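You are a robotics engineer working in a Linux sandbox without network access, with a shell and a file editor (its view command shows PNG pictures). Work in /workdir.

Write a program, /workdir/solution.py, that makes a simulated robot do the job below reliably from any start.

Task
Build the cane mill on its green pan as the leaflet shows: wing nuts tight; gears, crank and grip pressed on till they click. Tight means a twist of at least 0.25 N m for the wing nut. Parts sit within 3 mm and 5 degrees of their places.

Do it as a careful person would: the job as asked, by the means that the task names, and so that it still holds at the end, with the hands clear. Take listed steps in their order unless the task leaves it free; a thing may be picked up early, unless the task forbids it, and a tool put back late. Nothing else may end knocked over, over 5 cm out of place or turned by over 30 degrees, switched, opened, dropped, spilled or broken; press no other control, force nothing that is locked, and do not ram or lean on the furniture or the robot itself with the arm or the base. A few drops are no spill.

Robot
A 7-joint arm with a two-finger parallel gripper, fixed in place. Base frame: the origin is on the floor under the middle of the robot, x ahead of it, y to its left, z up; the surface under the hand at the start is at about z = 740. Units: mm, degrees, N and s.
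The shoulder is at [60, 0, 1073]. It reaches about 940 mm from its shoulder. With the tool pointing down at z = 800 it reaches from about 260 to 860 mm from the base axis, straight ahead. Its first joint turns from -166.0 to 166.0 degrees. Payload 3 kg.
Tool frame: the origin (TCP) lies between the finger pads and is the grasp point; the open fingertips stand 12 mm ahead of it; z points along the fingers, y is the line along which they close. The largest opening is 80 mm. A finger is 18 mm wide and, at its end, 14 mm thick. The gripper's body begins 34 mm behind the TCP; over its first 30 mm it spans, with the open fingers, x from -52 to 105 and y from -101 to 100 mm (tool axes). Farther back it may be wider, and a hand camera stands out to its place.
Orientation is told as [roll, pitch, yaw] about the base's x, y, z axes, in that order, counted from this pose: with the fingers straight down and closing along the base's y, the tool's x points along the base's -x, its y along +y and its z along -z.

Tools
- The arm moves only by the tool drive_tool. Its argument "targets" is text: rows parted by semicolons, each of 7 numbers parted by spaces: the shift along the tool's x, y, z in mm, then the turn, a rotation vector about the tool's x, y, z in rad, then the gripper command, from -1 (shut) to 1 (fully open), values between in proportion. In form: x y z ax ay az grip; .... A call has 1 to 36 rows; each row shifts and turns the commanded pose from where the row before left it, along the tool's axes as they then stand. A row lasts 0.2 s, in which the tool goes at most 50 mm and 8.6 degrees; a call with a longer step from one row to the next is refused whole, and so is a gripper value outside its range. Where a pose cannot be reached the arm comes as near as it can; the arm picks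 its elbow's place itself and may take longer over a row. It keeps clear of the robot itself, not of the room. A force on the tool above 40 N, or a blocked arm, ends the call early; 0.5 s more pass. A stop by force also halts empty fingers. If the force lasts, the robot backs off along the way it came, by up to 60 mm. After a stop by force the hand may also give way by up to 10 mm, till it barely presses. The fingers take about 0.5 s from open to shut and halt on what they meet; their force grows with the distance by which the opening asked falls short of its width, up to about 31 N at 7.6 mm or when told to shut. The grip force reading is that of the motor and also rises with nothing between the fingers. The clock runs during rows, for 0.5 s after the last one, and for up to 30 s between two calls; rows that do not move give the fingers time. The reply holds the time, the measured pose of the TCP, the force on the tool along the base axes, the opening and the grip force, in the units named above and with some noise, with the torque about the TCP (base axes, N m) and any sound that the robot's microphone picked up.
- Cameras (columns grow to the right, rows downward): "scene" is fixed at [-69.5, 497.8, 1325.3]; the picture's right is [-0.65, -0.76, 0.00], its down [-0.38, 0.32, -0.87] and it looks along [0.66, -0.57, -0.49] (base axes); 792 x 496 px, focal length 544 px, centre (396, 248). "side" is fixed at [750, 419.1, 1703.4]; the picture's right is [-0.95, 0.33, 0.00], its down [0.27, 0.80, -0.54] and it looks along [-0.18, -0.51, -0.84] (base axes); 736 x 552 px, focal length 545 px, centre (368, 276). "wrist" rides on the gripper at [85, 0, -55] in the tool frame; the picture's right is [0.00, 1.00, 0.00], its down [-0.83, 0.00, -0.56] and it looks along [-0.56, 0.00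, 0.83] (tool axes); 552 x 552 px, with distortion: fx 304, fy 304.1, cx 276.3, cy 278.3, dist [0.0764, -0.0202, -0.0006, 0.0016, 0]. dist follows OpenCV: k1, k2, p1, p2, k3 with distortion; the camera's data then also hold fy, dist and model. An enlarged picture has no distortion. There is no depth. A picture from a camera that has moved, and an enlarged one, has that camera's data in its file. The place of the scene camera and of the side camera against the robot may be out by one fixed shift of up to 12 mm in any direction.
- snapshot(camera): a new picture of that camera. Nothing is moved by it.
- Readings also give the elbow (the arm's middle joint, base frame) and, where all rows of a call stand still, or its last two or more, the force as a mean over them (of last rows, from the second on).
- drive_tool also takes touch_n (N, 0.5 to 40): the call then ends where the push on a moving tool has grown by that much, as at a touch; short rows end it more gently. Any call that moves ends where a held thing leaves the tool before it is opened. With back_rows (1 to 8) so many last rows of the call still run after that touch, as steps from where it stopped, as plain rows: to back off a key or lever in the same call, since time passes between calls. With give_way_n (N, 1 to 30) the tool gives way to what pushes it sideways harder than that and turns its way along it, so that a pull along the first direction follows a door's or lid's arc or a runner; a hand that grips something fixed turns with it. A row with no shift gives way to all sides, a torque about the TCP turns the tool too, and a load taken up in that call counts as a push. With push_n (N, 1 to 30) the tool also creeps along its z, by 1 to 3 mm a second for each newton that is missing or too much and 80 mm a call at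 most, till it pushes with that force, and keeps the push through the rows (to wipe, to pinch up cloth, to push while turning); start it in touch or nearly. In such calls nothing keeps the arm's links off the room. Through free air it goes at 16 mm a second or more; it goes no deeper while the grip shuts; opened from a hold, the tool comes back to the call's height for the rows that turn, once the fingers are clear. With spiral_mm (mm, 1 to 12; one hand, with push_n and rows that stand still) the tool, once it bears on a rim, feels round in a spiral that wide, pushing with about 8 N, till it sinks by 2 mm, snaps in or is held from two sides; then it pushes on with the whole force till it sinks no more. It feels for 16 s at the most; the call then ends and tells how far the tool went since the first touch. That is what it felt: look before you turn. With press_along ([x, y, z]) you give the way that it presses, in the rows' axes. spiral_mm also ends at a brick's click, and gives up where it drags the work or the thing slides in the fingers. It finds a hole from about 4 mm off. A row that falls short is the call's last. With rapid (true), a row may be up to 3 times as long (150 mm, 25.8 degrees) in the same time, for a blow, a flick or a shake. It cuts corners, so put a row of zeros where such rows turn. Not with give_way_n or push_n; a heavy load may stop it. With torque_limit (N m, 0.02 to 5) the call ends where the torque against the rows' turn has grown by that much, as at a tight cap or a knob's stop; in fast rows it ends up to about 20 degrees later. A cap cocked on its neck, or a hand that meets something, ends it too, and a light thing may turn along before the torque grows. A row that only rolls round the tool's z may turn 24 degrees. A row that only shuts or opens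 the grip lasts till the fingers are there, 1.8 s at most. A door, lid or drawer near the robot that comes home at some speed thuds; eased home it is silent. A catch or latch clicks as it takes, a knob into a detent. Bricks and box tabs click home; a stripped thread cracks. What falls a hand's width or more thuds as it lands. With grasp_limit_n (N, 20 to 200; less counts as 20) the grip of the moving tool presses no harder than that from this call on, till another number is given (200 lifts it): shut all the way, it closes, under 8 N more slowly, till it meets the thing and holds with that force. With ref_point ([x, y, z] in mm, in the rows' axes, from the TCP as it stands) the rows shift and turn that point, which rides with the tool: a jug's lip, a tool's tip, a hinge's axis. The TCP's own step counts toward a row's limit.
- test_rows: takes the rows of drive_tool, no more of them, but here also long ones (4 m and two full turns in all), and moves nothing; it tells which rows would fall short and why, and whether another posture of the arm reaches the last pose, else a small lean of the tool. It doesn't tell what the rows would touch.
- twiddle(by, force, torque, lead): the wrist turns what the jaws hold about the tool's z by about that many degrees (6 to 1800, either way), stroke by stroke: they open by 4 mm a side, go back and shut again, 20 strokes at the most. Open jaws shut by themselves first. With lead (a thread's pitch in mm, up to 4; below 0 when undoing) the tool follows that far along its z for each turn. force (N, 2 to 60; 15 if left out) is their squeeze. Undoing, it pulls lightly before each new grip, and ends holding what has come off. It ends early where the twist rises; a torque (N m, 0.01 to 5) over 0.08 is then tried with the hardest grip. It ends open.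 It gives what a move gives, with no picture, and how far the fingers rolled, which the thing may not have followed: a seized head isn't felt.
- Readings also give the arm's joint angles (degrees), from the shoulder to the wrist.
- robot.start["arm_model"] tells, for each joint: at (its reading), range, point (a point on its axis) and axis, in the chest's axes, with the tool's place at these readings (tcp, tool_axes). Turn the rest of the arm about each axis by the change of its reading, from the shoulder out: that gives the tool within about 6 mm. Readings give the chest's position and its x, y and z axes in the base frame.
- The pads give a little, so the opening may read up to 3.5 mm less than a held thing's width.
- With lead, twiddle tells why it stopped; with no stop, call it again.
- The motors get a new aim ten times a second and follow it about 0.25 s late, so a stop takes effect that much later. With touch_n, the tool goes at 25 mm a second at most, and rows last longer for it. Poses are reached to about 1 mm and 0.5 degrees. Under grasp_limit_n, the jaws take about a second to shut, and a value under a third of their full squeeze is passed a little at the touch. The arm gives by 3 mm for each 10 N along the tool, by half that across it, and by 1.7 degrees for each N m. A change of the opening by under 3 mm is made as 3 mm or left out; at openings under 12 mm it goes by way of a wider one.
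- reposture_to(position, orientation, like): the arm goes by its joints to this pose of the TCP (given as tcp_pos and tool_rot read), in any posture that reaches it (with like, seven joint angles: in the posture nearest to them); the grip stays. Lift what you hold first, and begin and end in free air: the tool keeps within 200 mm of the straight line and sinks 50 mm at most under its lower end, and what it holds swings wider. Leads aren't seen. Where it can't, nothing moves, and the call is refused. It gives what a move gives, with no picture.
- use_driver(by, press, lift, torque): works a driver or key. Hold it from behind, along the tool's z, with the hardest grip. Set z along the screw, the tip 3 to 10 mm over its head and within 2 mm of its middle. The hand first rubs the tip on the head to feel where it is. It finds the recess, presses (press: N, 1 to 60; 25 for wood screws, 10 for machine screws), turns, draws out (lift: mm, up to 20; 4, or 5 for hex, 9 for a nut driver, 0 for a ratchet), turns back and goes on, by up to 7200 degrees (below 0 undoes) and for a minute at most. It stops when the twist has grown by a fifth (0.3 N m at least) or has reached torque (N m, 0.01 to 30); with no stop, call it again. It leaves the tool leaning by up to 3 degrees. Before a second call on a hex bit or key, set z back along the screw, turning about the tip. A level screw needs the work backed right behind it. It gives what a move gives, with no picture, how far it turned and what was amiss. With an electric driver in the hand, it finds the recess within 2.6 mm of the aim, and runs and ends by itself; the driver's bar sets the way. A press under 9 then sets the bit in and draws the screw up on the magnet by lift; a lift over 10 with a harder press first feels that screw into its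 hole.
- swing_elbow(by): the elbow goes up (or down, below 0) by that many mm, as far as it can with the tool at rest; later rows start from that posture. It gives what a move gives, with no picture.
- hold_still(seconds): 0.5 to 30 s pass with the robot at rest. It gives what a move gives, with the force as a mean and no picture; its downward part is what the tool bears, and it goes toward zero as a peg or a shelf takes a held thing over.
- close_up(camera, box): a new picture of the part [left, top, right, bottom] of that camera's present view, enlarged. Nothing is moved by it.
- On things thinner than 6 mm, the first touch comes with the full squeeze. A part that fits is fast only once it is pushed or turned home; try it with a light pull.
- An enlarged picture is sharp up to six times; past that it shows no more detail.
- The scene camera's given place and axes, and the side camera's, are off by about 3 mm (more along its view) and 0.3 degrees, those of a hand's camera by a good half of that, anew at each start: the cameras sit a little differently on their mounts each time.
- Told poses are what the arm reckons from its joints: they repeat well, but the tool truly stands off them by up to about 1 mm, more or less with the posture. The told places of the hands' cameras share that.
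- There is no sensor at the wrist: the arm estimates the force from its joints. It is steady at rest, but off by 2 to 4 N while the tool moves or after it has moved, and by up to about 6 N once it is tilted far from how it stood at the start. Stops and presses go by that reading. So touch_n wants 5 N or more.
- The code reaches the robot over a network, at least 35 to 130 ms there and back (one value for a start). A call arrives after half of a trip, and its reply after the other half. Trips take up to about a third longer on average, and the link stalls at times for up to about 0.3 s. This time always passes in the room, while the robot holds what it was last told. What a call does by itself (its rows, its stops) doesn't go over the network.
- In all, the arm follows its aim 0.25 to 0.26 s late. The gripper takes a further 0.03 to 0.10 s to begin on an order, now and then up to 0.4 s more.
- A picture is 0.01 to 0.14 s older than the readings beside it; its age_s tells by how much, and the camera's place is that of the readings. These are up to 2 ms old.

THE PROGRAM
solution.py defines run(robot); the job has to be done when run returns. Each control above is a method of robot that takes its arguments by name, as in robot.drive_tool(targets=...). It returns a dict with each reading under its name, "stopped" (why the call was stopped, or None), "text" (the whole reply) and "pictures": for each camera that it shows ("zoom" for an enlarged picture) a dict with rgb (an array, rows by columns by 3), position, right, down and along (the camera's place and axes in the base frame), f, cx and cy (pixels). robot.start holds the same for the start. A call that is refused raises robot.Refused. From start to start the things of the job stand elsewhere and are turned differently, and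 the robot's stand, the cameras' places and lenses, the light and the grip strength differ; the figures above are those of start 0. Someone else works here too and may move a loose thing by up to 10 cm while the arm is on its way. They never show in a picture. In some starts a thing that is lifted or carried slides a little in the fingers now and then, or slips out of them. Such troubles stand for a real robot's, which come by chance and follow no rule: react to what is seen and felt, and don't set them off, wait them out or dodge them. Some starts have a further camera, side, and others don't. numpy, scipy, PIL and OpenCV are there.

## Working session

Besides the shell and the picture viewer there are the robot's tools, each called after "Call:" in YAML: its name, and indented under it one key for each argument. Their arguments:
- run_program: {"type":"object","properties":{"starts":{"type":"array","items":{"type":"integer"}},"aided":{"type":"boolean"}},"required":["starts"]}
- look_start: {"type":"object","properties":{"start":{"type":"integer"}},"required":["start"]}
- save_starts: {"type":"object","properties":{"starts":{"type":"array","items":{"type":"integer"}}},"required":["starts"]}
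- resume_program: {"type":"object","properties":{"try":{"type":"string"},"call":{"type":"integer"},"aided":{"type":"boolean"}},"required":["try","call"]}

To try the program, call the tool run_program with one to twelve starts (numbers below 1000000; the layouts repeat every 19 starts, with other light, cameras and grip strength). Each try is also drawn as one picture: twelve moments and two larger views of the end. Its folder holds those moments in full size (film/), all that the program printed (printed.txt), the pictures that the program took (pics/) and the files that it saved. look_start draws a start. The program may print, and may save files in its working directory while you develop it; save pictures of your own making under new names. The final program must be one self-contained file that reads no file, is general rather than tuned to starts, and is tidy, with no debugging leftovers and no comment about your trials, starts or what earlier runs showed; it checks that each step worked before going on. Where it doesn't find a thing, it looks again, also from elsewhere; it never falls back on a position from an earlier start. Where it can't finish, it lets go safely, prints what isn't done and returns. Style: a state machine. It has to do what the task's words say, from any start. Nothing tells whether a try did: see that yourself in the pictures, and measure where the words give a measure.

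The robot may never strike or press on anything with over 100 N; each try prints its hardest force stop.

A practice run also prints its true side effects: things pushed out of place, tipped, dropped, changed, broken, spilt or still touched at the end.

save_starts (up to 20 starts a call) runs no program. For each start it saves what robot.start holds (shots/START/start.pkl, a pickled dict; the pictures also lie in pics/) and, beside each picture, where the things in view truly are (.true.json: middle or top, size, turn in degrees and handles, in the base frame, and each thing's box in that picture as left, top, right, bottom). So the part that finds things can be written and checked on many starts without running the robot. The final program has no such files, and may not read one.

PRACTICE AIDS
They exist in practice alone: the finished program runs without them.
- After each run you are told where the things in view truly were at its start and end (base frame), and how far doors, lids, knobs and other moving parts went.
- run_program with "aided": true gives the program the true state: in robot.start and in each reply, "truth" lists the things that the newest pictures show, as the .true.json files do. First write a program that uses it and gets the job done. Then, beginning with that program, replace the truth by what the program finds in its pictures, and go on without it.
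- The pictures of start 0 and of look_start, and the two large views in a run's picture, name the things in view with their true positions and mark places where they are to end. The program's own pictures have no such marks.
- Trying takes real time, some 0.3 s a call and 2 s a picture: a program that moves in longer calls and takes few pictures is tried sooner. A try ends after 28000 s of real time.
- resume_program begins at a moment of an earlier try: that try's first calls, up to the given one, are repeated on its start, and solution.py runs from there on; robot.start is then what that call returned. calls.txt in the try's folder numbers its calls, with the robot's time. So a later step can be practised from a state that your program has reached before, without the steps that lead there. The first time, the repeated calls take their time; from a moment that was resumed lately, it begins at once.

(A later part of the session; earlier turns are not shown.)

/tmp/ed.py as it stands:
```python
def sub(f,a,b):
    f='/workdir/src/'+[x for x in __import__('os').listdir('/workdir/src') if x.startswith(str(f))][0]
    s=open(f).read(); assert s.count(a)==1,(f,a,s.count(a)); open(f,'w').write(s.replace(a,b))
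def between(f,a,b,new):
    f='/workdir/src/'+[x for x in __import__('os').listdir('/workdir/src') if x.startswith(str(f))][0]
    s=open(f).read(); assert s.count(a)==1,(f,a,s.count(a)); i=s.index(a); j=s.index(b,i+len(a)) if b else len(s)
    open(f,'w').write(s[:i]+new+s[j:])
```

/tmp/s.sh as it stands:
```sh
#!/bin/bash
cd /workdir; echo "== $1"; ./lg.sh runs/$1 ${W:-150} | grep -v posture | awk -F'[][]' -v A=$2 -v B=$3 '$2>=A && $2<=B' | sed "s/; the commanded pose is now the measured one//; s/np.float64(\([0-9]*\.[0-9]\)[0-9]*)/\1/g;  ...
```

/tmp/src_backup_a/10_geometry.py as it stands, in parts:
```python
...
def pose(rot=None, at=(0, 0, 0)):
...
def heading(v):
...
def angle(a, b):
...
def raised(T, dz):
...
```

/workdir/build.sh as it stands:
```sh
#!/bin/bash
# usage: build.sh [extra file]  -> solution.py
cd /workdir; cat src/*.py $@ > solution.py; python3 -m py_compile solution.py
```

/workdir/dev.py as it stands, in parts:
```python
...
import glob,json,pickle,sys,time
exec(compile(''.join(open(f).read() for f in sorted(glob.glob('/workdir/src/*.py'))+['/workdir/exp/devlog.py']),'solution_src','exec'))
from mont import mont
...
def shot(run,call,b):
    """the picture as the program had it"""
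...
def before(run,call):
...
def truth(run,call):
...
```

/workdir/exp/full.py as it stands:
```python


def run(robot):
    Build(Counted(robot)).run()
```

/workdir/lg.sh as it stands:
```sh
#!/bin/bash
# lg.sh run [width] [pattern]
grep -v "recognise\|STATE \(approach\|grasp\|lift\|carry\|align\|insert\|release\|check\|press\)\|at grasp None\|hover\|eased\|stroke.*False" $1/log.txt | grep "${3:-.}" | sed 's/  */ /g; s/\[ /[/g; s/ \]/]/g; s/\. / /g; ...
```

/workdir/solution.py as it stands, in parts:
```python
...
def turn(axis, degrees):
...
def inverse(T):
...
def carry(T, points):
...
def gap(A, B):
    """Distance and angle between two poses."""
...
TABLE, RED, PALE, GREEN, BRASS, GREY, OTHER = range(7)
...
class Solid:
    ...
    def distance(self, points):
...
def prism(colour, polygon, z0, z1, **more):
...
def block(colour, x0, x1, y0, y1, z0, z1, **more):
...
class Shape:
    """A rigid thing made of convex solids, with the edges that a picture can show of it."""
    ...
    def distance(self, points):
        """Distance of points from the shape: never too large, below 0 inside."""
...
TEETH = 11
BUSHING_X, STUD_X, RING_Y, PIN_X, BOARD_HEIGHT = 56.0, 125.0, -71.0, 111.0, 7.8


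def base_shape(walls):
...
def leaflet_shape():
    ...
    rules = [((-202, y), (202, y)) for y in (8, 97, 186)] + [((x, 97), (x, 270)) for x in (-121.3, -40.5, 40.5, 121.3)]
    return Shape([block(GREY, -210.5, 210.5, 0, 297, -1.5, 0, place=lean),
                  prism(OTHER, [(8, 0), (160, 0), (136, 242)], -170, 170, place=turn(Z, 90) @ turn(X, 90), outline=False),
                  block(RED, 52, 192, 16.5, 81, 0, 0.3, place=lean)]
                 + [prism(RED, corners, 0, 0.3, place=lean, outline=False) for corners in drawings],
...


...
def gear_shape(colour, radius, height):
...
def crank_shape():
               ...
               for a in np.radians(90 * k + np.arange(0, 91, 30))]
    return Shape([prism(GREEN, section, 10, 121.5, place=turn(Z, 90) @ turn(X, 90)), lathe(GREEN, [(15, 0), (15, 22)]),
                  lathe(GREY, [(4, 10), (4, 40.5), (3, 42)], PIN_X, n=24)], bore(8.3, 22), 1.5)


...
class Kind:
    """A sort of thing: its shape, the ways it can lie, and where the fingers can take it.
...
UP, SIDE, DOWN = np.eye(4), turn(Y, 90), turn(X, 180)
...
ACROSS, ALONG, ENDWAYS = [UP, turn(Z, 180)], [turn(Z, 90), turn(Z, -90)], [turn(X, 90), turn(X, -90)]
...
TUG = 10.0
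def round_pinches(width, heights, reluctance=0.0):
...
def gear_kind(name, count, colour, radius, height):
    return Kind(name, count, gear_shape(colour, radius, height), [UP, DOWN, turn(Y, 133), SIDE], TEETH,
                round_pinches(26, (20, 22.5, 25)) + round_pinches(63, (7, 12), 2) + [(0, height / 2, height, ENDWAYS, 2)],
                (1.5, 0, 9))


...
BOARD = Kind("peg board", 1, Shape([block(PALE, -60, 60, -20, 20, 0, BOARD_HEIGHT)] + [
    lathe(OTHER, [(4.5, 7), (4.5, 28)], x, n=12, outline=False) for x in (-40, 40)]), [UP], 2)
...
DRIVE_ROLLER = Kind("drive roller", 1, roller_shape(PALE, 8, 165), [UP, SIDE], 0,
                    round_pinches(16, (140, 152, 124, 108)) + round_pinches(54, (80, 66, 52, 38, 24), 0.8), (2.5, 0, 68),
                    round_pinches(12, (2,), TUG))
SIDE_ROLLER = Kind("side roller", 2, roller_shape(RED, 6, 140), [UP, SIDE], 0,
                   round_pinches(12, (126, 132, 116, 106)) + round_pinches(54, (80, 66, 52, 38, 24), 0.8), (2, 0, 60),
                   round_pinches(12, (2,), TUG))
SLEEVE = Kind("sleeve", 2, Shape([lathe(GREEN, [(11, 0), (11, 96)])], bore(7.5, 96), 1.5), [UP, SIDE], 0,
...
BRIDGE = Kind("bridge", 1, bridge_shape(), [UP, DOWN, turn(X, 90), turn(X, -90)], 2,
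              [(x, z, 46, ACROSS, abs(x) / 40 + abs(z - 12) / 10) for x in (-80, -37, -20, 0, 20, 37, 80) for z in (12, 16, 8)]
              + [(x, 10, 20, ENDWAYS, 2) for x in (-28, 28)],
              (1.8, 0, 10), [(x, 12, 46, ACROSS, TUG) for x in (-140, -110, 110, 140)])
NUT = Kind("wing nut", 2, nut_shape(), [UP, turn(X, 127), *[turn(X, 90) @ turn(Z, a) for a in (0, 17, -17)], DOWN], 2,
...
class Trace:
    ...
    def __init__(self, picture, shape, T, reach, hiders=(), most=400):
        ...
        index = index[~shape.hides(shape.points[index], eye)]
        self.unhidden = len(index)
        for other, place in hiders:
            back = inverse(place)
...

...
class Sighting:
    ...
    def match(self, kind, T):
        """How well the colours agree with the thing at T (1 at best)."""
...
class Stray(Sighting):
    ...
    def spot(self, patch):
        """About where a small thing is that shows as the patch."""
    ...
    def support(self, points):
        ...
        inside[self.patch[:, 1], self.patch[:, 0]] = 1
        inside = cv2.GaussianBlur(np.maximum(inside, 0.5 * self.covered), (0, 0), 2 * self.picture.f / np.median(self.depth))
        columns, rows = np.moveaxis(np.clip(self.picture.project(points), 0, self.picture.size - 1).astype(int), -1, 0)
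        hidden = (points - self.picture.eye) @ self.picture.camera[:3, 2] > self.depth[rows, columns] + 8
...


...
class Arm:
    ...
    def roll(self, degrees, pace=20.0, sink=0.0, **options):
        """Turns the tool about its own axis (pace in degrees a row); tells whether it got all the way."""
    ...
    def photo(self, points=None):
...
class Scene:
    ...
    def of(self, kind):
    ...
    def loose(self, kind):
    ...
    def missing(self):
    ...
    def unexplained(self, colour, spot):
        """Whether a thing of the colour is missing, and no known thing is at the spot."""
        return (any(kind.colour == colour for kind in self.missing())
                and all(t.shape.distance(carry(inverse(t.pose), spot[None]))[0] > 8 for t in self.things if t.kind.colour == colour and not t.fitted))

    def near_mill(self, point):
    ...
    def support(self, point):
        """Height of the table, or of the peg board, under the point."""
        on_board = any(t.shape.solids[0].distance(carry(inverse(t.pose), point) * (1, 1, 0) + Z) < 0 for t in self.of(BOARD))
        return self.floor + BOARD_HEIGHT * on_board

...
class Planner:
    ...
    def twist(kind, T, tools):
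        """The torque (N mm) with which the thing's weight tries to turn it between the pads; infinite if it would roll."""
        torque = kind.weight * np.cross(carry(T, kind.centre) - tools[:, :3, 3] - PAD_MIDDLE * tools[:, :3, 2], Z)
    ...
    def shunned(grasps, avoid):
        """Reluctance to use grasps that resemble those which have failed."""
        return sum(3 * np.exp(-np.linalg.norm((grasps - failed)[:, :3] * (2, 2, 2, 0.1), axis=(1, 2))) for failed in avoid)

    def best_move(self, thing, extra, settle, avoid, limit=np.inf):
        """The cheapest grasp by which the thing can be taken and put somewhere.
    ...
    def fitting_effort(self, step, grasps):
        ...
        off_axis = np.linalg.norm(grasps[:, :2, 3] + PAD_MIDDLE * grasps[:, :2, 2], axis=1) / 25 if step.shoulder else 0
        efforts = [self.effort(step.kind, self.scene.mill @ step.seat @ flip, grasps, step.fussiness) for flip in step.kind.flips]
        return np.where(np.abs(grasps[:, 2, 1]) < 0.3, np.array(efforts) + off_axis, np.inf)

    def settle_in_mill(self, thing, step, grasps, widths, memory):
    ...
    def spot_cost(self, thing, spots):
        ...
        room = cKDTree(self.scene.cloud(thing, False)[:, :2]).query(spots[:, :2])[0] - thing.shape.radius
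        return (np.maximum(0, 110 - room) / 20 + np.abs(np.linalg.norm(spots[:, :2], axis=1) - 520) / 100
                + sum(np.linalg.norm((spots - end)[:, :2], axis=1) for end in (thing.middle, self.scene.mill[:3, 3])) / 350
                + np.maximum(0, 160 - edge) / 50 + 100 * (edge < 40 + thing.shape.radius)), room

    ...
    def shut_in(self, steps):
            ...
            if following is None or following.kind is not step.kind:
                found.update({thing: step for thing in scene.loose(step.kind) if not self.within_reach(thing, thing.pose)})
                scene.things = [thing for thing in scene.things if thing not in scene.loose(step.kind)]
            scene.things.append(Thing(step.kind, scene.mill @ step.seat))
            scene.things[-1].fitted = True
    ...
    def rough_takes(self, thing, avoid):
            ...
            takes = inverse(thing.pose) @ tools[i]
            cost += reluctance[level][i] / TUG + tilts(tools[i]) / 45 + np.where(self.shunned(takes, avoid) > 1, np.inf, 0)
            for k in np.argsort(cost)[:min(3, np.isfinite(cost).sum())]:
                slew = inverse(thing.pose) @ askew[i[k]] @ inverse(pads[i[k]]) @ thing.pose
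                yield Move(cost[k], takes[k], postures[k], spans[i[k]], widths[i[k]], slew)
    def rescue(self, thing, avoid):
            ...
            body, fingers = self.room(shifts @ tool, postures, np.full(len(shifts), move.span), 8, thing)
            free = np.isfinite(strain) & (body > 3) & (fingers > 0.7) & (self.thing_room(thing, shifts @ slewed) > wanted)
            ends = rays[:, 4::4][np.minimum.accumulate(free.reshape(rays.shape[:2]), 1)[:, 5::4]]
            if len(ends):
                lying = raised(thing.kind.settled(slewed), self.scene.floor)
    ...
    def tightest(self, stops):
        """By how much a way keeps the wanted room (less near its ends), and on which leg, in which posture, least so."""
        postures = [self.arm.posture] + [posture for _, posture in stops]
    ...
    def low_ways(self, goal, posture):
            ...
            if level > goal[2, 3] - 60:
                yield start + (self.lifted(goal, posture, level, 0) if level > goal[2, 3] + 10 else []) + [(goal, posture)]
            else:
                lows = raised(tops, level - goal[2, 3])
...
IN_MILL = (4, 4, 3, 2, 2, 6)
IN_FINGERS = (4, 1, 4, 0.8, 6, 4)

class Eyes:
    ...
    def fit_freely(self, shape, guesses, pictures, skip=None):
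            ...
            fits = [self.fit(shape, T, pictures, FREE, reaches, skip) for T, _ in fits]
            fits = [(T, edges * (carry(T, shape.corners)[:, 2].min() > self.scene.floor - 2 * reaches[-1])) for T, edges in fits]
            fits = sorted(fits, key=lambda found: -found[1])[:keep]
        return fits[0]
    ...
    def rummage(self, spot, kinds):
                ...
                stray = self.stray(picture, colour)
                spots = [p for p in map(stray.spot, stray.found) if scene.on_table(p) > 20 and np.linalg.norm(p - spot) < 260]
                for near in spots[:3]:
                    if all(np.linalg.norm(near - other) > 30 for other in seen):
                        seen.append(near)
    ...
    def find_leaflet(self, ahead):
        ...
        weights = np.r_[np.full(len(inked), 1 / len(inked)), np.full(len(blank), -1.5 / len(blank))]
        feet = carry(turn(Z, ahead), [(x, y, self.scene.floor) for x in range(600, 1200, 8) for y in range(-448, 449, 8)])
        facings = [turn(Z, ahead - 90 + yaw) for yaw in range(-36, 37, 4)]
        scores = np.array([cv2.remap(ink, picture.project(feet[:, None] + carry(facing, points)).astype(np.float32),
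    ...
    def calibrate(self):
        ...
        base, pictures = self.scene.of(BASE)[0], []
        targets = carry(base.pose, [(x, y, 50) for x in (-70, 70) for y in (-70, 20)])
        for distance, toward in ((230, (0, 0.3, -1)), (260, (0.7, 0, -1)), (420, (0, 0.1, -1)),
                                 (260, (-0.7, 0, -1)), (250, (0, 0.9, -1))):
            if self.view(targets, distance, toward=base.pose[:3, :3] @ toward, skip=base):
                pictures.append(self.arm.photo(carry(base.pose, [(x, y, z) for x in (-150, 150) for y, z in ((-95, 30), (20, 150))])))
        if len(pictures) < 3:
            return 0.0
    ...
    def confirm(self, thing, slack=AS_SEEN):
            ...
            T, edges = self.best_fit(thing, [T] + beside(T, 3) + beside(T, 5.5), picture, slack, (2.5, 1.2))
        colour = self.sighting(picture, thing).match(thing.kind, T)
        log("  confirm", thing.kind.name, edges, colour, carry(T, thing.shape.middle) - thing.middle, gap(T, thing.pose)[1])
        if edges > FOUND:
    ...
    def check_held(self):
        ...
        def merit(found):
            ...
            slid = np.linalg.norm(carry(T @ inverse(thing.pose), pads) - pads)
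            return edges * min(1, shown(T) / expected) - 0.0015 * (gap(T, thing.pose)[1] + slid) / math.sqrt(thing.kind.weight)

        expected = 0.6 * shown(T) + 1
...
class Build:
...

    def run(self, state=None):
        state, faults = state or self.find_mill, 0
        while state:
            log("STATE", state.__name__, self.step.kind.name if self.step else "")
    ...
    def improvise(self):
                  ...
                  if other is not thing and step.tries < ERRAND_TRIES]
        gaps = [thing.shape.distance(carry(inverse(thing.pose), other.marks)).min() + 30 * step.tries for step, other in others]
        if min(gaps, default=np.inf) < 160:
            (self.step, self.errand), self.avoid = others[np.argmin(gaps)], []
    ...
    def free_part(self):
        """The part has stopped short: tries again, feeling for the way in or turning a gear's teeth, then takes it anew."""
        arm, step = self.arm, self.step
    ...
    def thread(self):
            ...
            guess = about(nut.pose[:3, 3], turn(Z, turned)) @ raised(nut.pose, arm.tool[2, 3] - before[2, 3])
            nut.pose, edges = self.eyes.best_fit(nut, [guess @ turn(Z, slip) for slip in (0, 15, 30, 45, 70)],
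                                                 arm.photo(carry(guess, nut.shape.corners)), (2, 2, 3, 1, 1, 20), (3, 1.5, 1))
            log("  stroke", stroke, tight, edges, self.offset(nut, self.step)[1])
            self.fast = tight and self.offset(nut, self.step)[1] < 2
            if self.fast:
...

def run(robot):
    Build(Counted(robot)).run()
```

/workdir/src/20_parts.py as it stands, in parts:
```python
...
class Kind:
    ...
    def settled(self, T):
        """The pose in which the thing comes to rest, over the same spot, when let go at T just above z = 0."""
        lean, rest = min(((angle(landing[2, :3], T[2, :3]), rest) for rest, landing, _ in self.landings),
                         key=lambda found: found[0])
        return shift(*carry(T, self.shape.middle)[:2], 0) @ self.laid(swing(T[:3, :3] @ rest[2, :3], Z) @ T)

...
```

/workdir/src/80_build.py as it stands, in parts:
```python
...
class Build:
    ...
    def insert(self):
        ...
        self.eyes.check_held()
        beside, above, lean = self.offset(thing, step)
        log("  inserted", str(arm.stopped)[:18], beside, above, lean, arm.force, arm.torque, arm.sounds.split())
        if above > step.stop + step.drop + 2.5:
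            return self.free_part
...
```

View /workdir/start0/pics/000_scene.png

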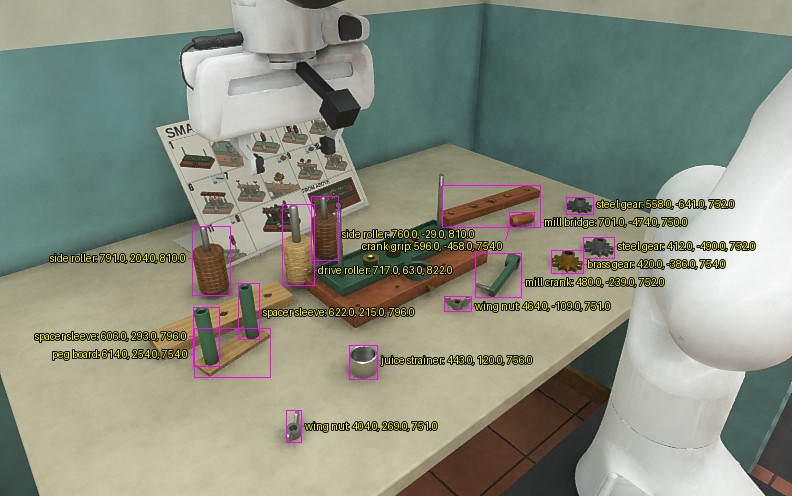

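```bash
cd /workdir && cp -r src /tmp/src_bak1 && cat > /tmp/e1.py <<'EOF'
import sys; sys.path.insert(0,'/tmp')
from ed import *
sub('20','''    return Shape([block(GREY, -210.5, 210.5, 0, 297, -1.5, 0, place=lean),
                  prism(OTHER, [(8, 0), (160, 0), (136, 242)], -170, 170, place=turn(Z, 90) @ turn(X, 90), outline=False),
''','''    return Shape([block(GREY, -210.5, 210.5, 0, 297, -1.5, 0, place=lean),
                  prism(OTHER, [(8, 0), (160, 0), (136, 242)], -170, 170, place=ALONG_X, outline=False),
''')
sub('20','''-170''','''-170''')
sub('20','''prism(GREEN, section, 10, 121.5, place=turn(Z, 90) @ turn(X, 90)), lathe''','''prism(GREEN, section, 10, 121.5, place=ALONG_X), lathe''')
sub('20','''111.0, 7.8
''','''111.0, 7.8
ALONG_X = turn(Z, 90) @ turn(X, 90)
''')
sub('20','''    return Kind(name, count, gear_shape(colour, radius, height), [UP, DOWN, turn(Y, 133), SIDE], TEETH,
                round_pinches(26, (20, 22.5, 25)) + round_pinches(63, (7, 12), 2) + [(0, height / 2, height, ENDWAYS, 2)],
                (1.5, 0, 9))
''','''    pinches = round_pinches(26, (20, 22.5, 25)) + round_pinches(63, (7, 12), 2) + [(0, height / 2, height, ENDWAYS, 2)]
    return Kind(name, count, gear_shape(colour, radius, height), [UP, DOWN, turn(Y, 133), SIDE], TEETH,
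                pinches, (1.5, 0, 9))
''')
sub('20','''round_pinches(54, (80, 66, 52, 38, 24), 0.8), (2.5, 0, 68),
                    round_pinches(12, (2,), TUG))''','''round_pinches(54, (80, 66, 52, 38, 24), 0.8),
                    (2.5, 0, 68), round_pinches(12, (2,), TUG))''')
sub('20','''round_pinches(54, (80, 66, 52, 38, 24), 0.8), (2, 0, 60),
                   round_pinches(12, (2,), TUG))''','''round_pinches(54, (80, 66, 52, 38, 24), 0.8),
                   (2, 0, 60), round_pinches(12, (2,), TUG))''')
sub('20','''abs(z - 12) / 10) for x in (-80, -37, -20, 0, 20, 37, 80) for z in (12, 16, 8)]
''','''abs(z - 12) / 10)
               for x in (-80, -37, -20, 0, 20, 37, 80) for z in (12, 16, 8)]
''')
sub('35','''        inside = cv2.GaussianBlur(np.maximum(inside, 0.5 * self.covered), (0, 0), 2 * self.picture.f / np.median(self.depth))
''','''        blur = 2 * self.picture.f / np.median(self.depth)
        inside = cv2.GaussianBlur(np.maximum(inside, 0.5 * self.covered), (0, 0), blur)
''')
sub('50','''        return (any(kind.colour == colour for kind in self.missing())
                and all(t.shape.distance(carry(inverse(t.pose), spot[None]))[0] > 8 for t in self.things if t.kind.colour == colour and not t.fitted))
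''','''        alike = [t for t in self.things if t.kind.colour == colour and not t.fitted]
        return (any(kind.colour == colour for kind in self.missing())
                and all(t.shape.distance(carry(inverse(t.pose), spot[None]))[0] > 8 for t in alike))
''')
sub('50','''        on_board = any(t.shape.solids[0].distance(carry(inverse(t.pose), point) * (1, 1, 0) + Z) < 0 for t in self.of(BOARD))
''','''        on_board = any(board.shape.solids[0].distance(carry(inverse(board.pose), point) * (1, 1, 0) + Z) < 0
                       for board in self.of(BOARD))
''')
sub('60','''"""The torque (N mm) with which the thing's weight tries to turn it between the pads; infinite if it would roll."""''',
 '''"""The torque (N mm) of the thing's weight that would turn it between the pads; infinite if it would roll."""''')
sub('60','''        return sum(3 * np.exp(-np.linalg.norm((grasps - failed)[:, :3] * (2, 2, 2, 0.1), axis=(1, 2))) for failed in avoid)
''','''        return sum(3 * np.exp(-np.linalg.norm((grasps - failed)[:, :3] * (2, 2, 2, 0.1), axis=(1, 2)))
                   for failed in avoid)
''')
sub('60','''        efforts = [self.effort(step.kind, self.scene.mill @ step.seat @ flip, grasps, step.fussiness) for flip in step.kind.flips]
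''','''        efforts = [self.effort(step.kind, self.scene.mill @ step.seat @ flip, grasps, step.fussiness)
                   for flip in step.kind.flips]
''')
sub('60','''        return (np.maximum(0, 110 - room) / 20 + np.abs(np.linalg.norm(spots[:, :2], axis=1) - 520) / 100
                + sum(np.linalg.norm((spots - end)[:, :2], axis=1) for end in (thing.middle, self.scene.mill[:3, 3])) / 350
''','''        way = sum(np.linalg.norm((spots - end)[:, :2], axis=1) for end in (thing.middle, self.scene.mill[:3, 3]))
        return (np.maximum(0, 110 - room) / 20 + np.abs(np.linalg.norm(spots[:, :2], axis=1) - 520) / 100 + way / 350
''')
sub('60','''                found.update({thing: step for thing in scene.loose(step.kind) if not self.within_reach(thing, thing.pose)})
                scene.things = [thing for thing in scene.things if thing not in scene.loose(step.kind)]
''','''                loose = scene.loose(step.kind)
                found.update({thing: step for thing in loose if not self.within_reach(thing, thing.pose)})
                scene.things = [thing for thing in scene.things if thing not in loose]
''')
sub('60','''tilts(tools[i]) / 45 + np.where(self.shunned(takes, avoid) > 1, np.inf, 0)
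''','''tilts(tools[i]) / 45
            cost += np.where(self.shunned(takes, avoid) > 1, np.inf, 0)
''')
sub('60','''            free = np.isfinite(strain) & (body > 3) & (fingers > 0.7) & (self.thing_room(thing, shifts @ slewed) > wanted)
''','''            free = np.isfinite(strain) & (body > 3) & (fingers > 0.7)
            free &= self.thing_room(thing, shifts @ slewed) > wanted
''')
sub('60','''"""By how much a way keeps the wanted room (less near its ends), and on which leg, in which posture, least so."""''',
 '''"""By how much a way keeps the wanted room (less near its ends), and the leg and posture where it is least."""''')
sub('60','''                yield start + (self.lifted(goal, posture, level, 0) if level > goal[2, 3] + 10 else []) + [(goal, posture)]
''','''                over = self.lifted(goal, posture, level, 0) if level > goal[2, 3] + 10 else []
                yield start + over + [(goal, posture)]
''')
sub('70','''            fits = [(T, edges * (carry(T, shape.corners)[:, 2].min() > self.scene.floor - 2 * reaches[-1])) for T, edges in fits]
''','''            lowest = self.scene.floor - 2 * reaches[-1]
            fits = [(T, edges * (carry(T, shape.corners)[:, 2].min() > lowest)) for T, edges in fits]
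''')
sub('70','''                spots = [p for p in map(stray.spot, stray.found) if scene.on_table(p) > 20 and np.linalg.norm(p - spot) < 260]
''','''                spots = [p for p in map(stray.spot, stray.found)
                         if scene.on_table(p) > 20 and np.linalg.norm(p - spot) < 260]
''')
sub('70','''        feet = carry(turn(Z, ahead), [(x, y, self.scene.floor) for x in range(600, 1200, 8) for y in range(-448, 449, 8)])
''','''        feet = [(x, y, self.scene.floor) for x in range(600, 1200, 8) for y in range(-448, 449, 8)]
        feet = carry(turn(Z, ahead), feet)
''')
sub('70','''                pictures.append(self.arm.photo(carry(base.pose, [(x, y, z) for x in (-150, 150) for y, z in ((-95, 30), (20, 150))])))
''','''                pictures.append(self.arm.photo(frame))
''')
sub('70','''for y in (-70, 20)])
''','''for y in (-70, 20)])
        frame = carry(base.pose, [(x, y, z) for x in (-150, 150) for y, z in ((-95, 30), (20, 150))])
''')
sub('70','''            return edges * min(1, shown(T) / expected) - 0.0015 * (gap(T, thing.pose)[1] + slid) / math.sqrt(thing.kind.weight)
''','''            surprise = (gap(T, thing.pose)[1] + slid) / math.sqrt(thing.kind.weight)
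            return edges * min(1, shown(T) / expected) - 0.0015 * surprise
''')
sub('80','''other.marks)).min() + 30 * step.tries for step, other in others]''','''other.marks)).min() + 30 * step.tries
                for step, other in others]''')
sub('80','''"""The part has stopped short: tries again, feeling for the way in or turning a gear's teeth, then takes it anew."""''',
 '''"""The part has stopped short: tries again, feeling for the way in or turning a gear, then takes it anew."""''')
sub('80','''            nut.pose, edges = self.eyes.best_fit(nut, [guess @ turn(Z, slip) for slip in (0, 15, 30, 45, 70)],
                                                 arm.photo(carry(guess, nut.shape.corners)), (2, 2, 3, 1, 1, 20), (3, 1.5, 1))
            log("  stroke", stroke, tight, edges, self.offset(nut, self.step)[1])
''','''            guesses = [guess @ turn(Z, slip) for slip in (0, 15, 30, 45, 70)]
            picture = arm.photo(carry(guess, nut.shape.corners))
            nut.pose = self.eyes.best_fit(nut, guesses, picture, ON_THREAD, (3, 1.5, 1))[0]
            log("  stroke", stroke, tight, self.eyes.best_fit(nut, guesses, picture, ON_THREAD, (3, 1.5, 1))[1], self.offset(nut, self.step)[1])
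''')
sub('70','''IN_FINGERS = ''','''ON_THREAD = (2, 2, 3, 1, 1, 20)
IN_FINGERS = ''')
sub('70','''        colour = self.sighting(picture, thing).match(thing.kind, T)
        log("  confirm", thing.kind.name, edges, colour, carry''','''        log("  confirm", thing.kind.name, edges, 0, carry''')
sub('30','''        self.unhidden = len(index)
''','')
EOF
python3 /tmp/e1.py; grep -n '.\{121,\}' src/*.py | grep -v 'log(' | cut -c1-220
cat > final.py <<'EOF'
"""Writes solution.py from src/ without the development hooks."""
import glob, re, ast, py_compile, builtins
s = "".join(open(f).read() for f in sorted(glob.glob("/workdir/src/*.py")))
s = "".join(l for l in s.splitlines(True) if not re.match(r"\s*(log|checkpoint)\(", l))
for a, b in [("    def run(self, state=None):\n        state, faults = state or self.find_mill, 0\n",
              "    def run(self):\n        state, faults = self.find_mill, 0\n")]:
    assert s.count(a) == 1
    s = s.replace(a, b)
s += "\n\ndef run(robot):\n    Build(robot).run()\n"
open("/workdir/solution.py", "w").write(s)
py_compile.compile("/workdir/solution.py", doraise=True)
tree = ast.parse(s)
loads = {n.id for n in ast.walk(tree) if isinstance(n, ast.Name) and isinstance(n.ctx, ast.Load)} | {n.attr for n in ast.walk(tree) if isinstance(n, ast.Attribute) and isinstance(n.ctx, ast.Load)}
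defined = set(dir(builtins))
for n in ast.walk(tree):
    if isinstance(n, (ast.FunctionDef, ast.ClassDef)):
        defined.add(n.name)
        if n.name not in loads and not n.name.startswith("__") and n.name != "run": print("unused def", n.name)
    if isinstance(n, ast.Name) and isinstance(n.ctx, ast.Store):
        defined.add(n.id)
        if n.id not in loads and n.id != "_": print("unused name", n.id, n.lineno)
    if isinstance(n, ast.arg): defined.add(n.arg)
    if isinstance(n, ast.alias): defined.add(n.asname or n.name)
    if isinstance(n, ast.ExceptHandler) and n.name: defined.add(n.name)
    if isinstance(n, ast.Attribute) and isinstance(n.ctx, ast.Store) and n.attr not in loads: print("unused attr", n.attr, n.lineno)
    if isinstance(n, ast.FunctionDef):
        used = {m.id for m in ast.walk(n) if isinstance(m, ast.Name) and isinstance(m.ctx, ast.Load)}
        for m in ast.walk(n):
            if isinstance(m, ast.Name) and isinstance(m.ctx, ast.Store) and m.id not in used and m.id != "_": print("unused local", n.name, m.id, m.lineno)
        for a in n.args.args:
            if a.arg not in used and a.arg != "self": print("unused arg", n.name, a.arg)
for n in ast.walk(tree):
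    if isinstance(n, ast.Name) and n.id not in defined: print("undefined", n.id, n.lineno)
for i, l in enumerate(s.splitlines(), 1):
    if len(l) > 120: print("long", i)
print(len(s.splitlines()), "lines")
EOF
python3 final.py
```

```text
unused local settled lean 419
unused local insert beside 2305
unused local insert lean 2305
2450 lines
```

```bash
cd /workdir && cat > /tmp/e2.py <<'EOF'
import sys; sys.path.insert(0,'/tmp')
from ed import *
sub('20','''        lean, rest = min(((angle(landing[2, :3], T[2, :3]), rest) for rest, landing, _ in self.landings),
                         key=lambda found: found[0])
''','''        rest = min(self.landings, key=lambda landing: angle(landing[1][2, :3], T[2, :3]))[0]
''')
sub('80','''        beside, above, lean = self.offset(thing, step)
        log("  inserted", str(arm.stopped)[:18], beside, above, lean, arm.force, arm.torque, arm.sounds.split())
        if above > step.stop + step.drop + 2.5:''','''        log("  inserted", str(arm.stopped)[:18], *self.offset(thing, step), arm.force, arm.torque, arm.sounds.split())
        if self.offset(thing, step)[1] > step.stop + step.drop + 2.5:''')
EOF
python3 /tmp/e2.py; sed -i 's/\bbeside(/nudged(/g' src/*.py; grep -n 'nudged(' src/*.py | cut -c1-160; python3 final.py; cat /tmp/c.py; cat dev.py | head -80; /tmp/s.sh 031_start41 165 180; /tmp/s.sh 031_start46 205 220
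```

```text
src/30_vision.py:178:def nudged(T, distance):
src/70_eyes.py:191:            found += others + [judge(kind, near, 2.5) for near in nudged(best(others)[3], 3)]
src/70_eyes.py:194:                      for yaw in (-3.5, 0, 3.5) for near in nudged(turned(kind, T, yaw), 3)]
src/70_eyes.py:323:        others += nudged(T, 8) + nudged(T, 16) if slack is AS_SEEN else [raised(T, 4), raised(T, 9)]
src/70_eyes.py:326:            T, edges = self.best_fit(thing, [T] + nudged(T, 3) + nudged(T, 5.5), picture, slack, (2.5, 1.2))
2448 lines
import sys; sys.path.insert(0,'/workdir')
from dev import *
NAMES={'side roller':SIDE_ROLLER,'drive roller':DRIVE_ROLLER,'spacer sleeve':SLEEVE,'mill bridge':BRIDGE,'juice strainer':STRAINER,'wing nut':NUT,'brass gear':BRASS_GEAR,'steel gear':STEEL_GEAR,'mill crank':CRANK,'crank grip':GRIP,'peg board':BOARD,'roller rack':RACK}
def data(n): return pickle.load(open(f'runs/00{8 if n<10 else 9}_start{n}/out.pkl','rb'))
STARTS=[n for n in range(19) if n!=5]
def truthfit(t,p):
    k=NAMES[t['name']]; c=t['centre']; lying=t['tilt']>45
    rests=[k.rests[0]] if not lying else (k.rests[1:3] if k is CRANK else [k.rests[1]])
    yaws=[t['yaw']] if not lying else [t['yaw']+a for a in (0,90,180,270)]
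    if not lying and k.fold==11: yaws=[t['yaw']+a for a in (0,8,16,24)]
    z=748 if k is SLEEVE else 740
    if lying and k is not CRANK: yaws=range(0,360,20)
    return max((fit(k.shape,shift(c[0],c[1],z)@turn(Z,y)@R,[p],ON_TABLE,(5,3,1.5)) for R in rests for y in yaws),key=lambda a:a[1])
def chroma(rgb):
    f=cv2.GaussianBlur(rgb.astype(np.float32),(0,0),1.2)+4
    l=np.log(f); return np.dstack([l[...,0]-l[...,1],l[...,2]-l[...,1],l[...,1]])
if __name__=='__main__':
  res={}; S={}
  for n in STARTS:
    truth,out=data(n)
    w=[o for o in out if o[0]=='wide'][2]; c=chroma(w[1]['rgb']); tint=np.median(c[70:230,100:450].reshape(-1,3),0)
    line=[]
    for tag,z,tool,t in out:
        if tag!='zoom': continue
        p=Picture(z); T,sc=truthfit(t,p); k=NAMES[t['name']]; res[n,t['name'],tuple(t['centre'])]=(T,sc)
        line.append('%s %.2f'%(k.name[:8],sc))
        if sc<.55: continue
        c=chroma(p.rgb)-tint
        m=cv2.erode(p.silhouette(k.shape,T,k.colour),np.ones((7,7),np.uint8))>0
        S.setdefault(k.name,[]).append(c[m][::37])
        m2=cv2.dilate(p.silhouette(k.shape,T),np.ones((61,61),np.uint8))-cv2.dilate(p.silhouette(k.shape,T),np.ones((11,11),np.uint8))>0
        S.setdefault('table',[]).append(c[m2][::301])
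    print(n,tint,min(line,key=lambda s:s[-4:]),np.round(np.mean([float(s[-4:]) for s in line]),2))
  pickle.dump((res,S),open('tmp/col.pkl','wb'))
  ims=[]
  for name,v in S.items():
    v=np.vstack(v); H,_,_=np.histogram2d(v[:,1],v[:,0],bins=(150,150),range=((-2,1),(-1.5,1.5)))
    im=cv2.applyColorMap((255*(H/H.max())**.35).astype(np.uint8),cv2.COLORMAP_INFERNO); im=cv2.resize(im,(450,450),interpolation=cv2.INTER_NEAREST)
    for g in np.arange(-2,1.6,.5):
        cv2.line(im,(int((g+1.5)*150),0),(int((g+1.5)*150),450),(90,90,90) if g else (0,200,0),1); cv2.line(im,(0,int((g+2)*150)),(450,int((g+2)*150)),(90,90,90) if g else (0,200,0),1)
    cv2.putText(im,name,(5,20),0,.7,(255,255,255),2); ims.append(im)
    print(name,np.percentile(v,[10,50,90],axis=0).T.round(2).tolist())
  mont(ims,5,380)
"""dev helpers: load src modules into one namespace, draw overlays"""
import glob,json,pickle,sys,time
exec(compile(''.join(open(f).read() for f in sorted(glob.glob('/workdir/src/*.py'))+['/workdir/exp/devlog.py']),'solution_src','exec'))
from mont import mont
np.set_printoptions(precision=2,suppress=True,linewidth=180)
def load(f,corr=None):
    d=json.load(open(f[:-4]+'.json')); d['rgb']=cv2.imread(f)[:,:,::-1]
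    return Picture(d,correction=corr)
def overlay(p,items,hiders=(),im=None,s=1):
    if im is None: im=cv2.resize(p.rgb[:,:,::-1].copy(),None,fx=s,fy=s,interpolation=cv2.INTER_CUBIC)
    for shape,T in items:
        t=Trace(p,shape,T,1.5,hiders,most=2000)
        if not len(t.index): continue
        e,w=t.misfit(T,0.8)
        for q,ww in zip(t.pixels,w):
            q=(q+.5)*s-.5
            cv2.circle(im,(int(q[0]*8),int(q[1]*8)),8,(0,255,0) if ww>.4 else (255,0,255),-1,cv2.LINE_AA,3)
    return im
def paramfit(build,params,free,obs,iters=(3,2,1.5,1,1),fixcam=False,corr=np.eye(4),slack=None):
    """obs: list of [pictures, T]; fits shape params, poses and camera correction"""
    params=dict(params); obs=[list(o) for o in obs]; n=len(free); N=n+6+6*len(obs)
    T0=[o[1] for o in obs]
    for reach in iters:
        shape=build(**params); ds=[]
        for k in free:
            s2=build(**{**params,k:params[k]+1e-3})
            ds.append((s2.points-shape.points)/1e-3 if s2.points.shape==shape.points.shape else 0*shape.points)
            if s2.points.shape!=shape.points.shape: print('topology',k)
        H=np.eye(N)*1e-2; g=np.zeros(N)
        for i,(pics,T) in enumerate(obs):
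            o=n+6+6*i
            if slack is not None:
                w=1/(np.array(slack)*np.repeat([1,np.pi/180],3))**2; H[o:o+6,o:o+6]+=np.diag(w)
                g[o:o+6]+=w*np.r_[T[:3,3]-T0[i][:3,3],unscrew(T@inverse(T0[i]))[3:]]
            for p in pics:
                p.camera=p.told@corr
                t=Trace(p,shape,T,reach,most=1500)
                if not len(t.index): continue
                e,w=t.misfit(T,reach*.4); push=t.gradient(T); W=carry(T,t.points)
                J=np.zeros((len(e),N))
                for j,d in enumerate(ds): J[:,j]=np.sum(push*(d[t.index]@T[:3,:3].T),1)
                if not fixcam: J[:,n:n+3]=-push@p.camera[:3,:3]; J[:,n+3:n+6]=-np.cross(W-p.eye,push)@p.camera[:3,:3]
                J[:,o:o+3]=push; J[:,o+3:o+6]=np.cross(W-T[:3,3],push)
                H+=J.T@(J*w[:,None]); g+=J.T@(e*w)
        x=-np.linalg.solve(H,g)
        for j,k in enumerate(free): params[k]+=x[j]
        corr=corr@screw(x[n:n+6])
        for i,ob in enumerate(obs): ob[1]=about(ob[1][:3,3],screw(x[n+6+6*i:n+12+6*i]))@ob[1]
    for pics,T in obs:
        for p in pics: p.camera=p.told@corr
    return params,obs,corr
def log(*a): print(*[round(float(x),2) if isinstance(x,(float,np.floating)) else x for x in a])
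def rundir(n,s): return glob.glob(f'/workdir/runs/{n:03d}_*{s}')[0] if isinstance(s,str) else f'/workdir/runs/{n:03d}_start{s}'
def pic(run,call,corr=None):
    calls=[int(l.split()[1]) for l in open(run+'/replies.txt') if l.startswith('==') and 'close_up' in l]
    files=sorted(glob.glob(run+'/pics/*_zoom.png'),key=lambda f:int(f.split('/')[-1].split('_')[0]))
    calls=calls[-len(files):]
    return load(files[calls.index(call)],corr)
KIND={k.name:k for k in KINDS}

class _R:
    start=None; Refused=Exception
def state(run,call=None,name=''):
    fs=sorted(glob.glob(run+'/states/%s*%s*.pkl'%('%04d'%call if call is not None else '',name)))
    return restore(_R(),pickle.load(open(fs[-1],'rb')))[0]
import re as _re
def reply_tool(run,call):
    best=None
    for t in open(run+'/replies.txt').read().split('\n== '):
        t=t.lstrip('= ')
        if int(t.split()[0])>=call: break
        m=_re.search(r'tcp_pos: (\[.*?\])\ntool_rot: (\[.*?\])',t)
        if m: best=(eval(m[1]),eval(m[2]),float(_re.search(r'grip_width: ([\d.]+)',t)[1]))
    return tool_pose(best[0],*best[1][::-1]),best[2]
def shot(run,call,b):
    """the picture as the program had it"""
    p=pic(run,call,b.arm.correction); p.tool,p.opening=reply_tool(run,call)
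    if 'position=(self.tool' in open(run+'/solution.py').read():
        p.told[:3,3]=(p.tool@b.arm.mount)[:3,3]; p.camera=p.told@b.arm.correction
    return p
== 031_start41
[167] confirm side roller 0.9 0.0 [0 0 0.2] 0.5
[167] check True 0.14 0.18 0.07 False
[167] begin_step side roller
[167] locate_seat sleeve
[167] choose sleeve
[171] confirm sleeve 0.46 0.0 [-0.2 0.3 8.3] 2.2
[178] scrutinised sleeve 0.52 0.52 (2.7, 9.51)
[178] move 1.28 True grasp at [0 0 95] w 22 tilt [2.1] at [601.6 380.2 795.2]
== 031_start46
[205] held 0.87 [0 0 0.3] [0 -0.5 0]
[205] inserted None 1.06 9.38 0.35 [-0.5 0.2 0.3] [0 0 0.1] []
[208] confirm sleeve 0.92 0.0 [-0.6 -0.6 0.3] 0.19
[208] check True 0.81 0.27 0.17 False
[208] begin_step sleeve
[208] locate_seat sleeve
[208] choose sleeve
[212] confirm sleeve 0.43 0.0 [0.6 1.3 1.6] 1.09
[214] confirm sleeve 0.91 0.0 [-1.2 -1.7 1.4] 0.48
[215] move 1.25 True grasp at [0 0 95] w 22 tilt [0.1] at [560.9 424.3 795.3]
[219] confirm sleeve 0.93 0.96 [0.1 0.1 0.1] 0.35
```

```bash
cd /workdir && cat > /tmp/t1.py <<'EOF'
import sys; sys.path.insert(0,'/tmp'); from c import *
for run,c in (('runs/031_start41',171),('runs/031_start46',212)):
    b=before(run,c); p=shot(run,c,b)
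    t=min(b.scene.loose(SLEEVE),key=lambda t:np.linalg.norm(p.project(t.middle)-p.size/2))
    T=t.pose; T=raised(T,-(t.corners[:,2].min()-b.scene.support(t.middle)))
    print(run,t.middle,[x['centre'] for x in truth(run,c) if 'sleeve' in x['name']])
    for r in (0,3,5.5,8):
        for reaches in ((5,2.5,1.2),(2.5,1.2)):
            out=[]
            for a in range(0,360,45) if r else [0]:
                F,e=b.eyes.fit(t.shape,pose(at=carry(turn(Z,a),r*X))@T,[p],AS_SEEN,reaches,t); out.append(e)
            print(r,reaches,np.round(out,2))
EOF
python3 /tmp/t1.py
```

```text
runs/031_start41 [600.52 378.49 787.29] [[617.0, 460.0, 796.0], [602.0, 382.0, 796.0]]
0 (5, 2.5, 1.2) [0.47]
0 (2.5, 1.2) [0.47]
3 (5, 2.5, 1.2) [0.47 0.9  0.9  0.43 0.4  0.42 0.39 0.41]
3 (2.5, 1.2) [0.47 0.9  0.9  0.39 0.38 0.37 0.37 0.38]
5.5 (5, 2.5, 1.2) [0.43 0.9  0.9  0.32 0.37 0.31 0.38 0.4 ]
5.5 (2.5, 1.2) [0.4  0.35 0.39 0.33 0.3  0.32 0.28 0.36]
8 (5, 2.5, 1.2) [0.37 0.43 0.4  0.33 0.31 0.25 0.3  0.31]
8 (2.5, 1.2) [0.33 0.43 0.34 0.25 0.19 0.21 0.22 0.33]
runs/031_start46 [562.03 426.04 793.93] [[560.0, 424.0, 796.0], [582.0, 125.0, 828.0]]
0 (5, 2.5, 1.2) [0.43]
0 (2.5, 1.2) [0.4]
3 (5, 2.5, 1.2) [0.38 0.4  0.36 0.43 0.9  0.9  0.42 0.41]
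3 (2.5, 1.2) [0.37 0.42 0.37 0.43 0.29 0.9  0.32 0.42]
5.5 (5, 2.5, 1.2) [0.38 0.35 0.34 0.37 0.37 0.9  0.39 0.33]
5.5 (2.5, 1.2) [0.29 0.3  0.3  0.32 0.36 0.34 0.37 0.31]
8 (5, 2.5, 1.2) [0.3  0.27 0.26 0.29 0.35 0.35 0.31 0.3 ]
8 (2.5, 1.2) [0.23 0.26 0.26 0.3  0.28 0.27 0.28 0.28]
```

```bash
cd /workdir && cat > /tmp/e3.py <<'EOF'
import sys; sys.path.insert(0,'/tmp')
from ed import *
between('30','def nudged(T, distance):','def agreement','''def nudged(T, distance, directions=(0, 180, 90, 270)):
    """The pose shifted over the table, in directions that count from the thing's length."""
    along = heading(T[:, 2] if abs(T[2, 2]) < 0.7 else T[:, 0])
    return [pose(at=carry(turn(Z, along + a), distance * X)) @ T for a in directions]


''')
between('70','''        T = thing.pose
        afloat =''','''        log("  confirm"''','''        known = thing.pose
        afloat = thing.corners[:, 2].min() - self.scene.support(thing.middle)
        if thing.kind is SLEEVE and abs(known[2, 2]) > 0.995 and afloat < 20:
            known = raised(known, -afloat)
        guesses = [known] + [known @ turn(Z, spin) for spin in (11, -11) if thing.kind.fold == TEETH]
        guesses += nudged(known, 8) + nudged(known, 16) if slack is AS_SEEN else [raised(known, 4), raised(known, 9)]
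        T, edges = self.best_fit(thing, guesses, picture, slack, (5, 2.5, 1.2))
        if edges < CLEARLY:
            guesses = [T] + nudged(known, 3, range(0, 360, 45)) + nudged(T, 3) + nudged(T, 5.5)
            T, edges = self.best_fit(thing, guesses, picture, slack, (2.5, 1.2))
''')
EOF
python3 /tmp/e3.py; python3 final.py; ./build.sh exp/devlog.py exp/full.py
```

```text
2449 lines
```

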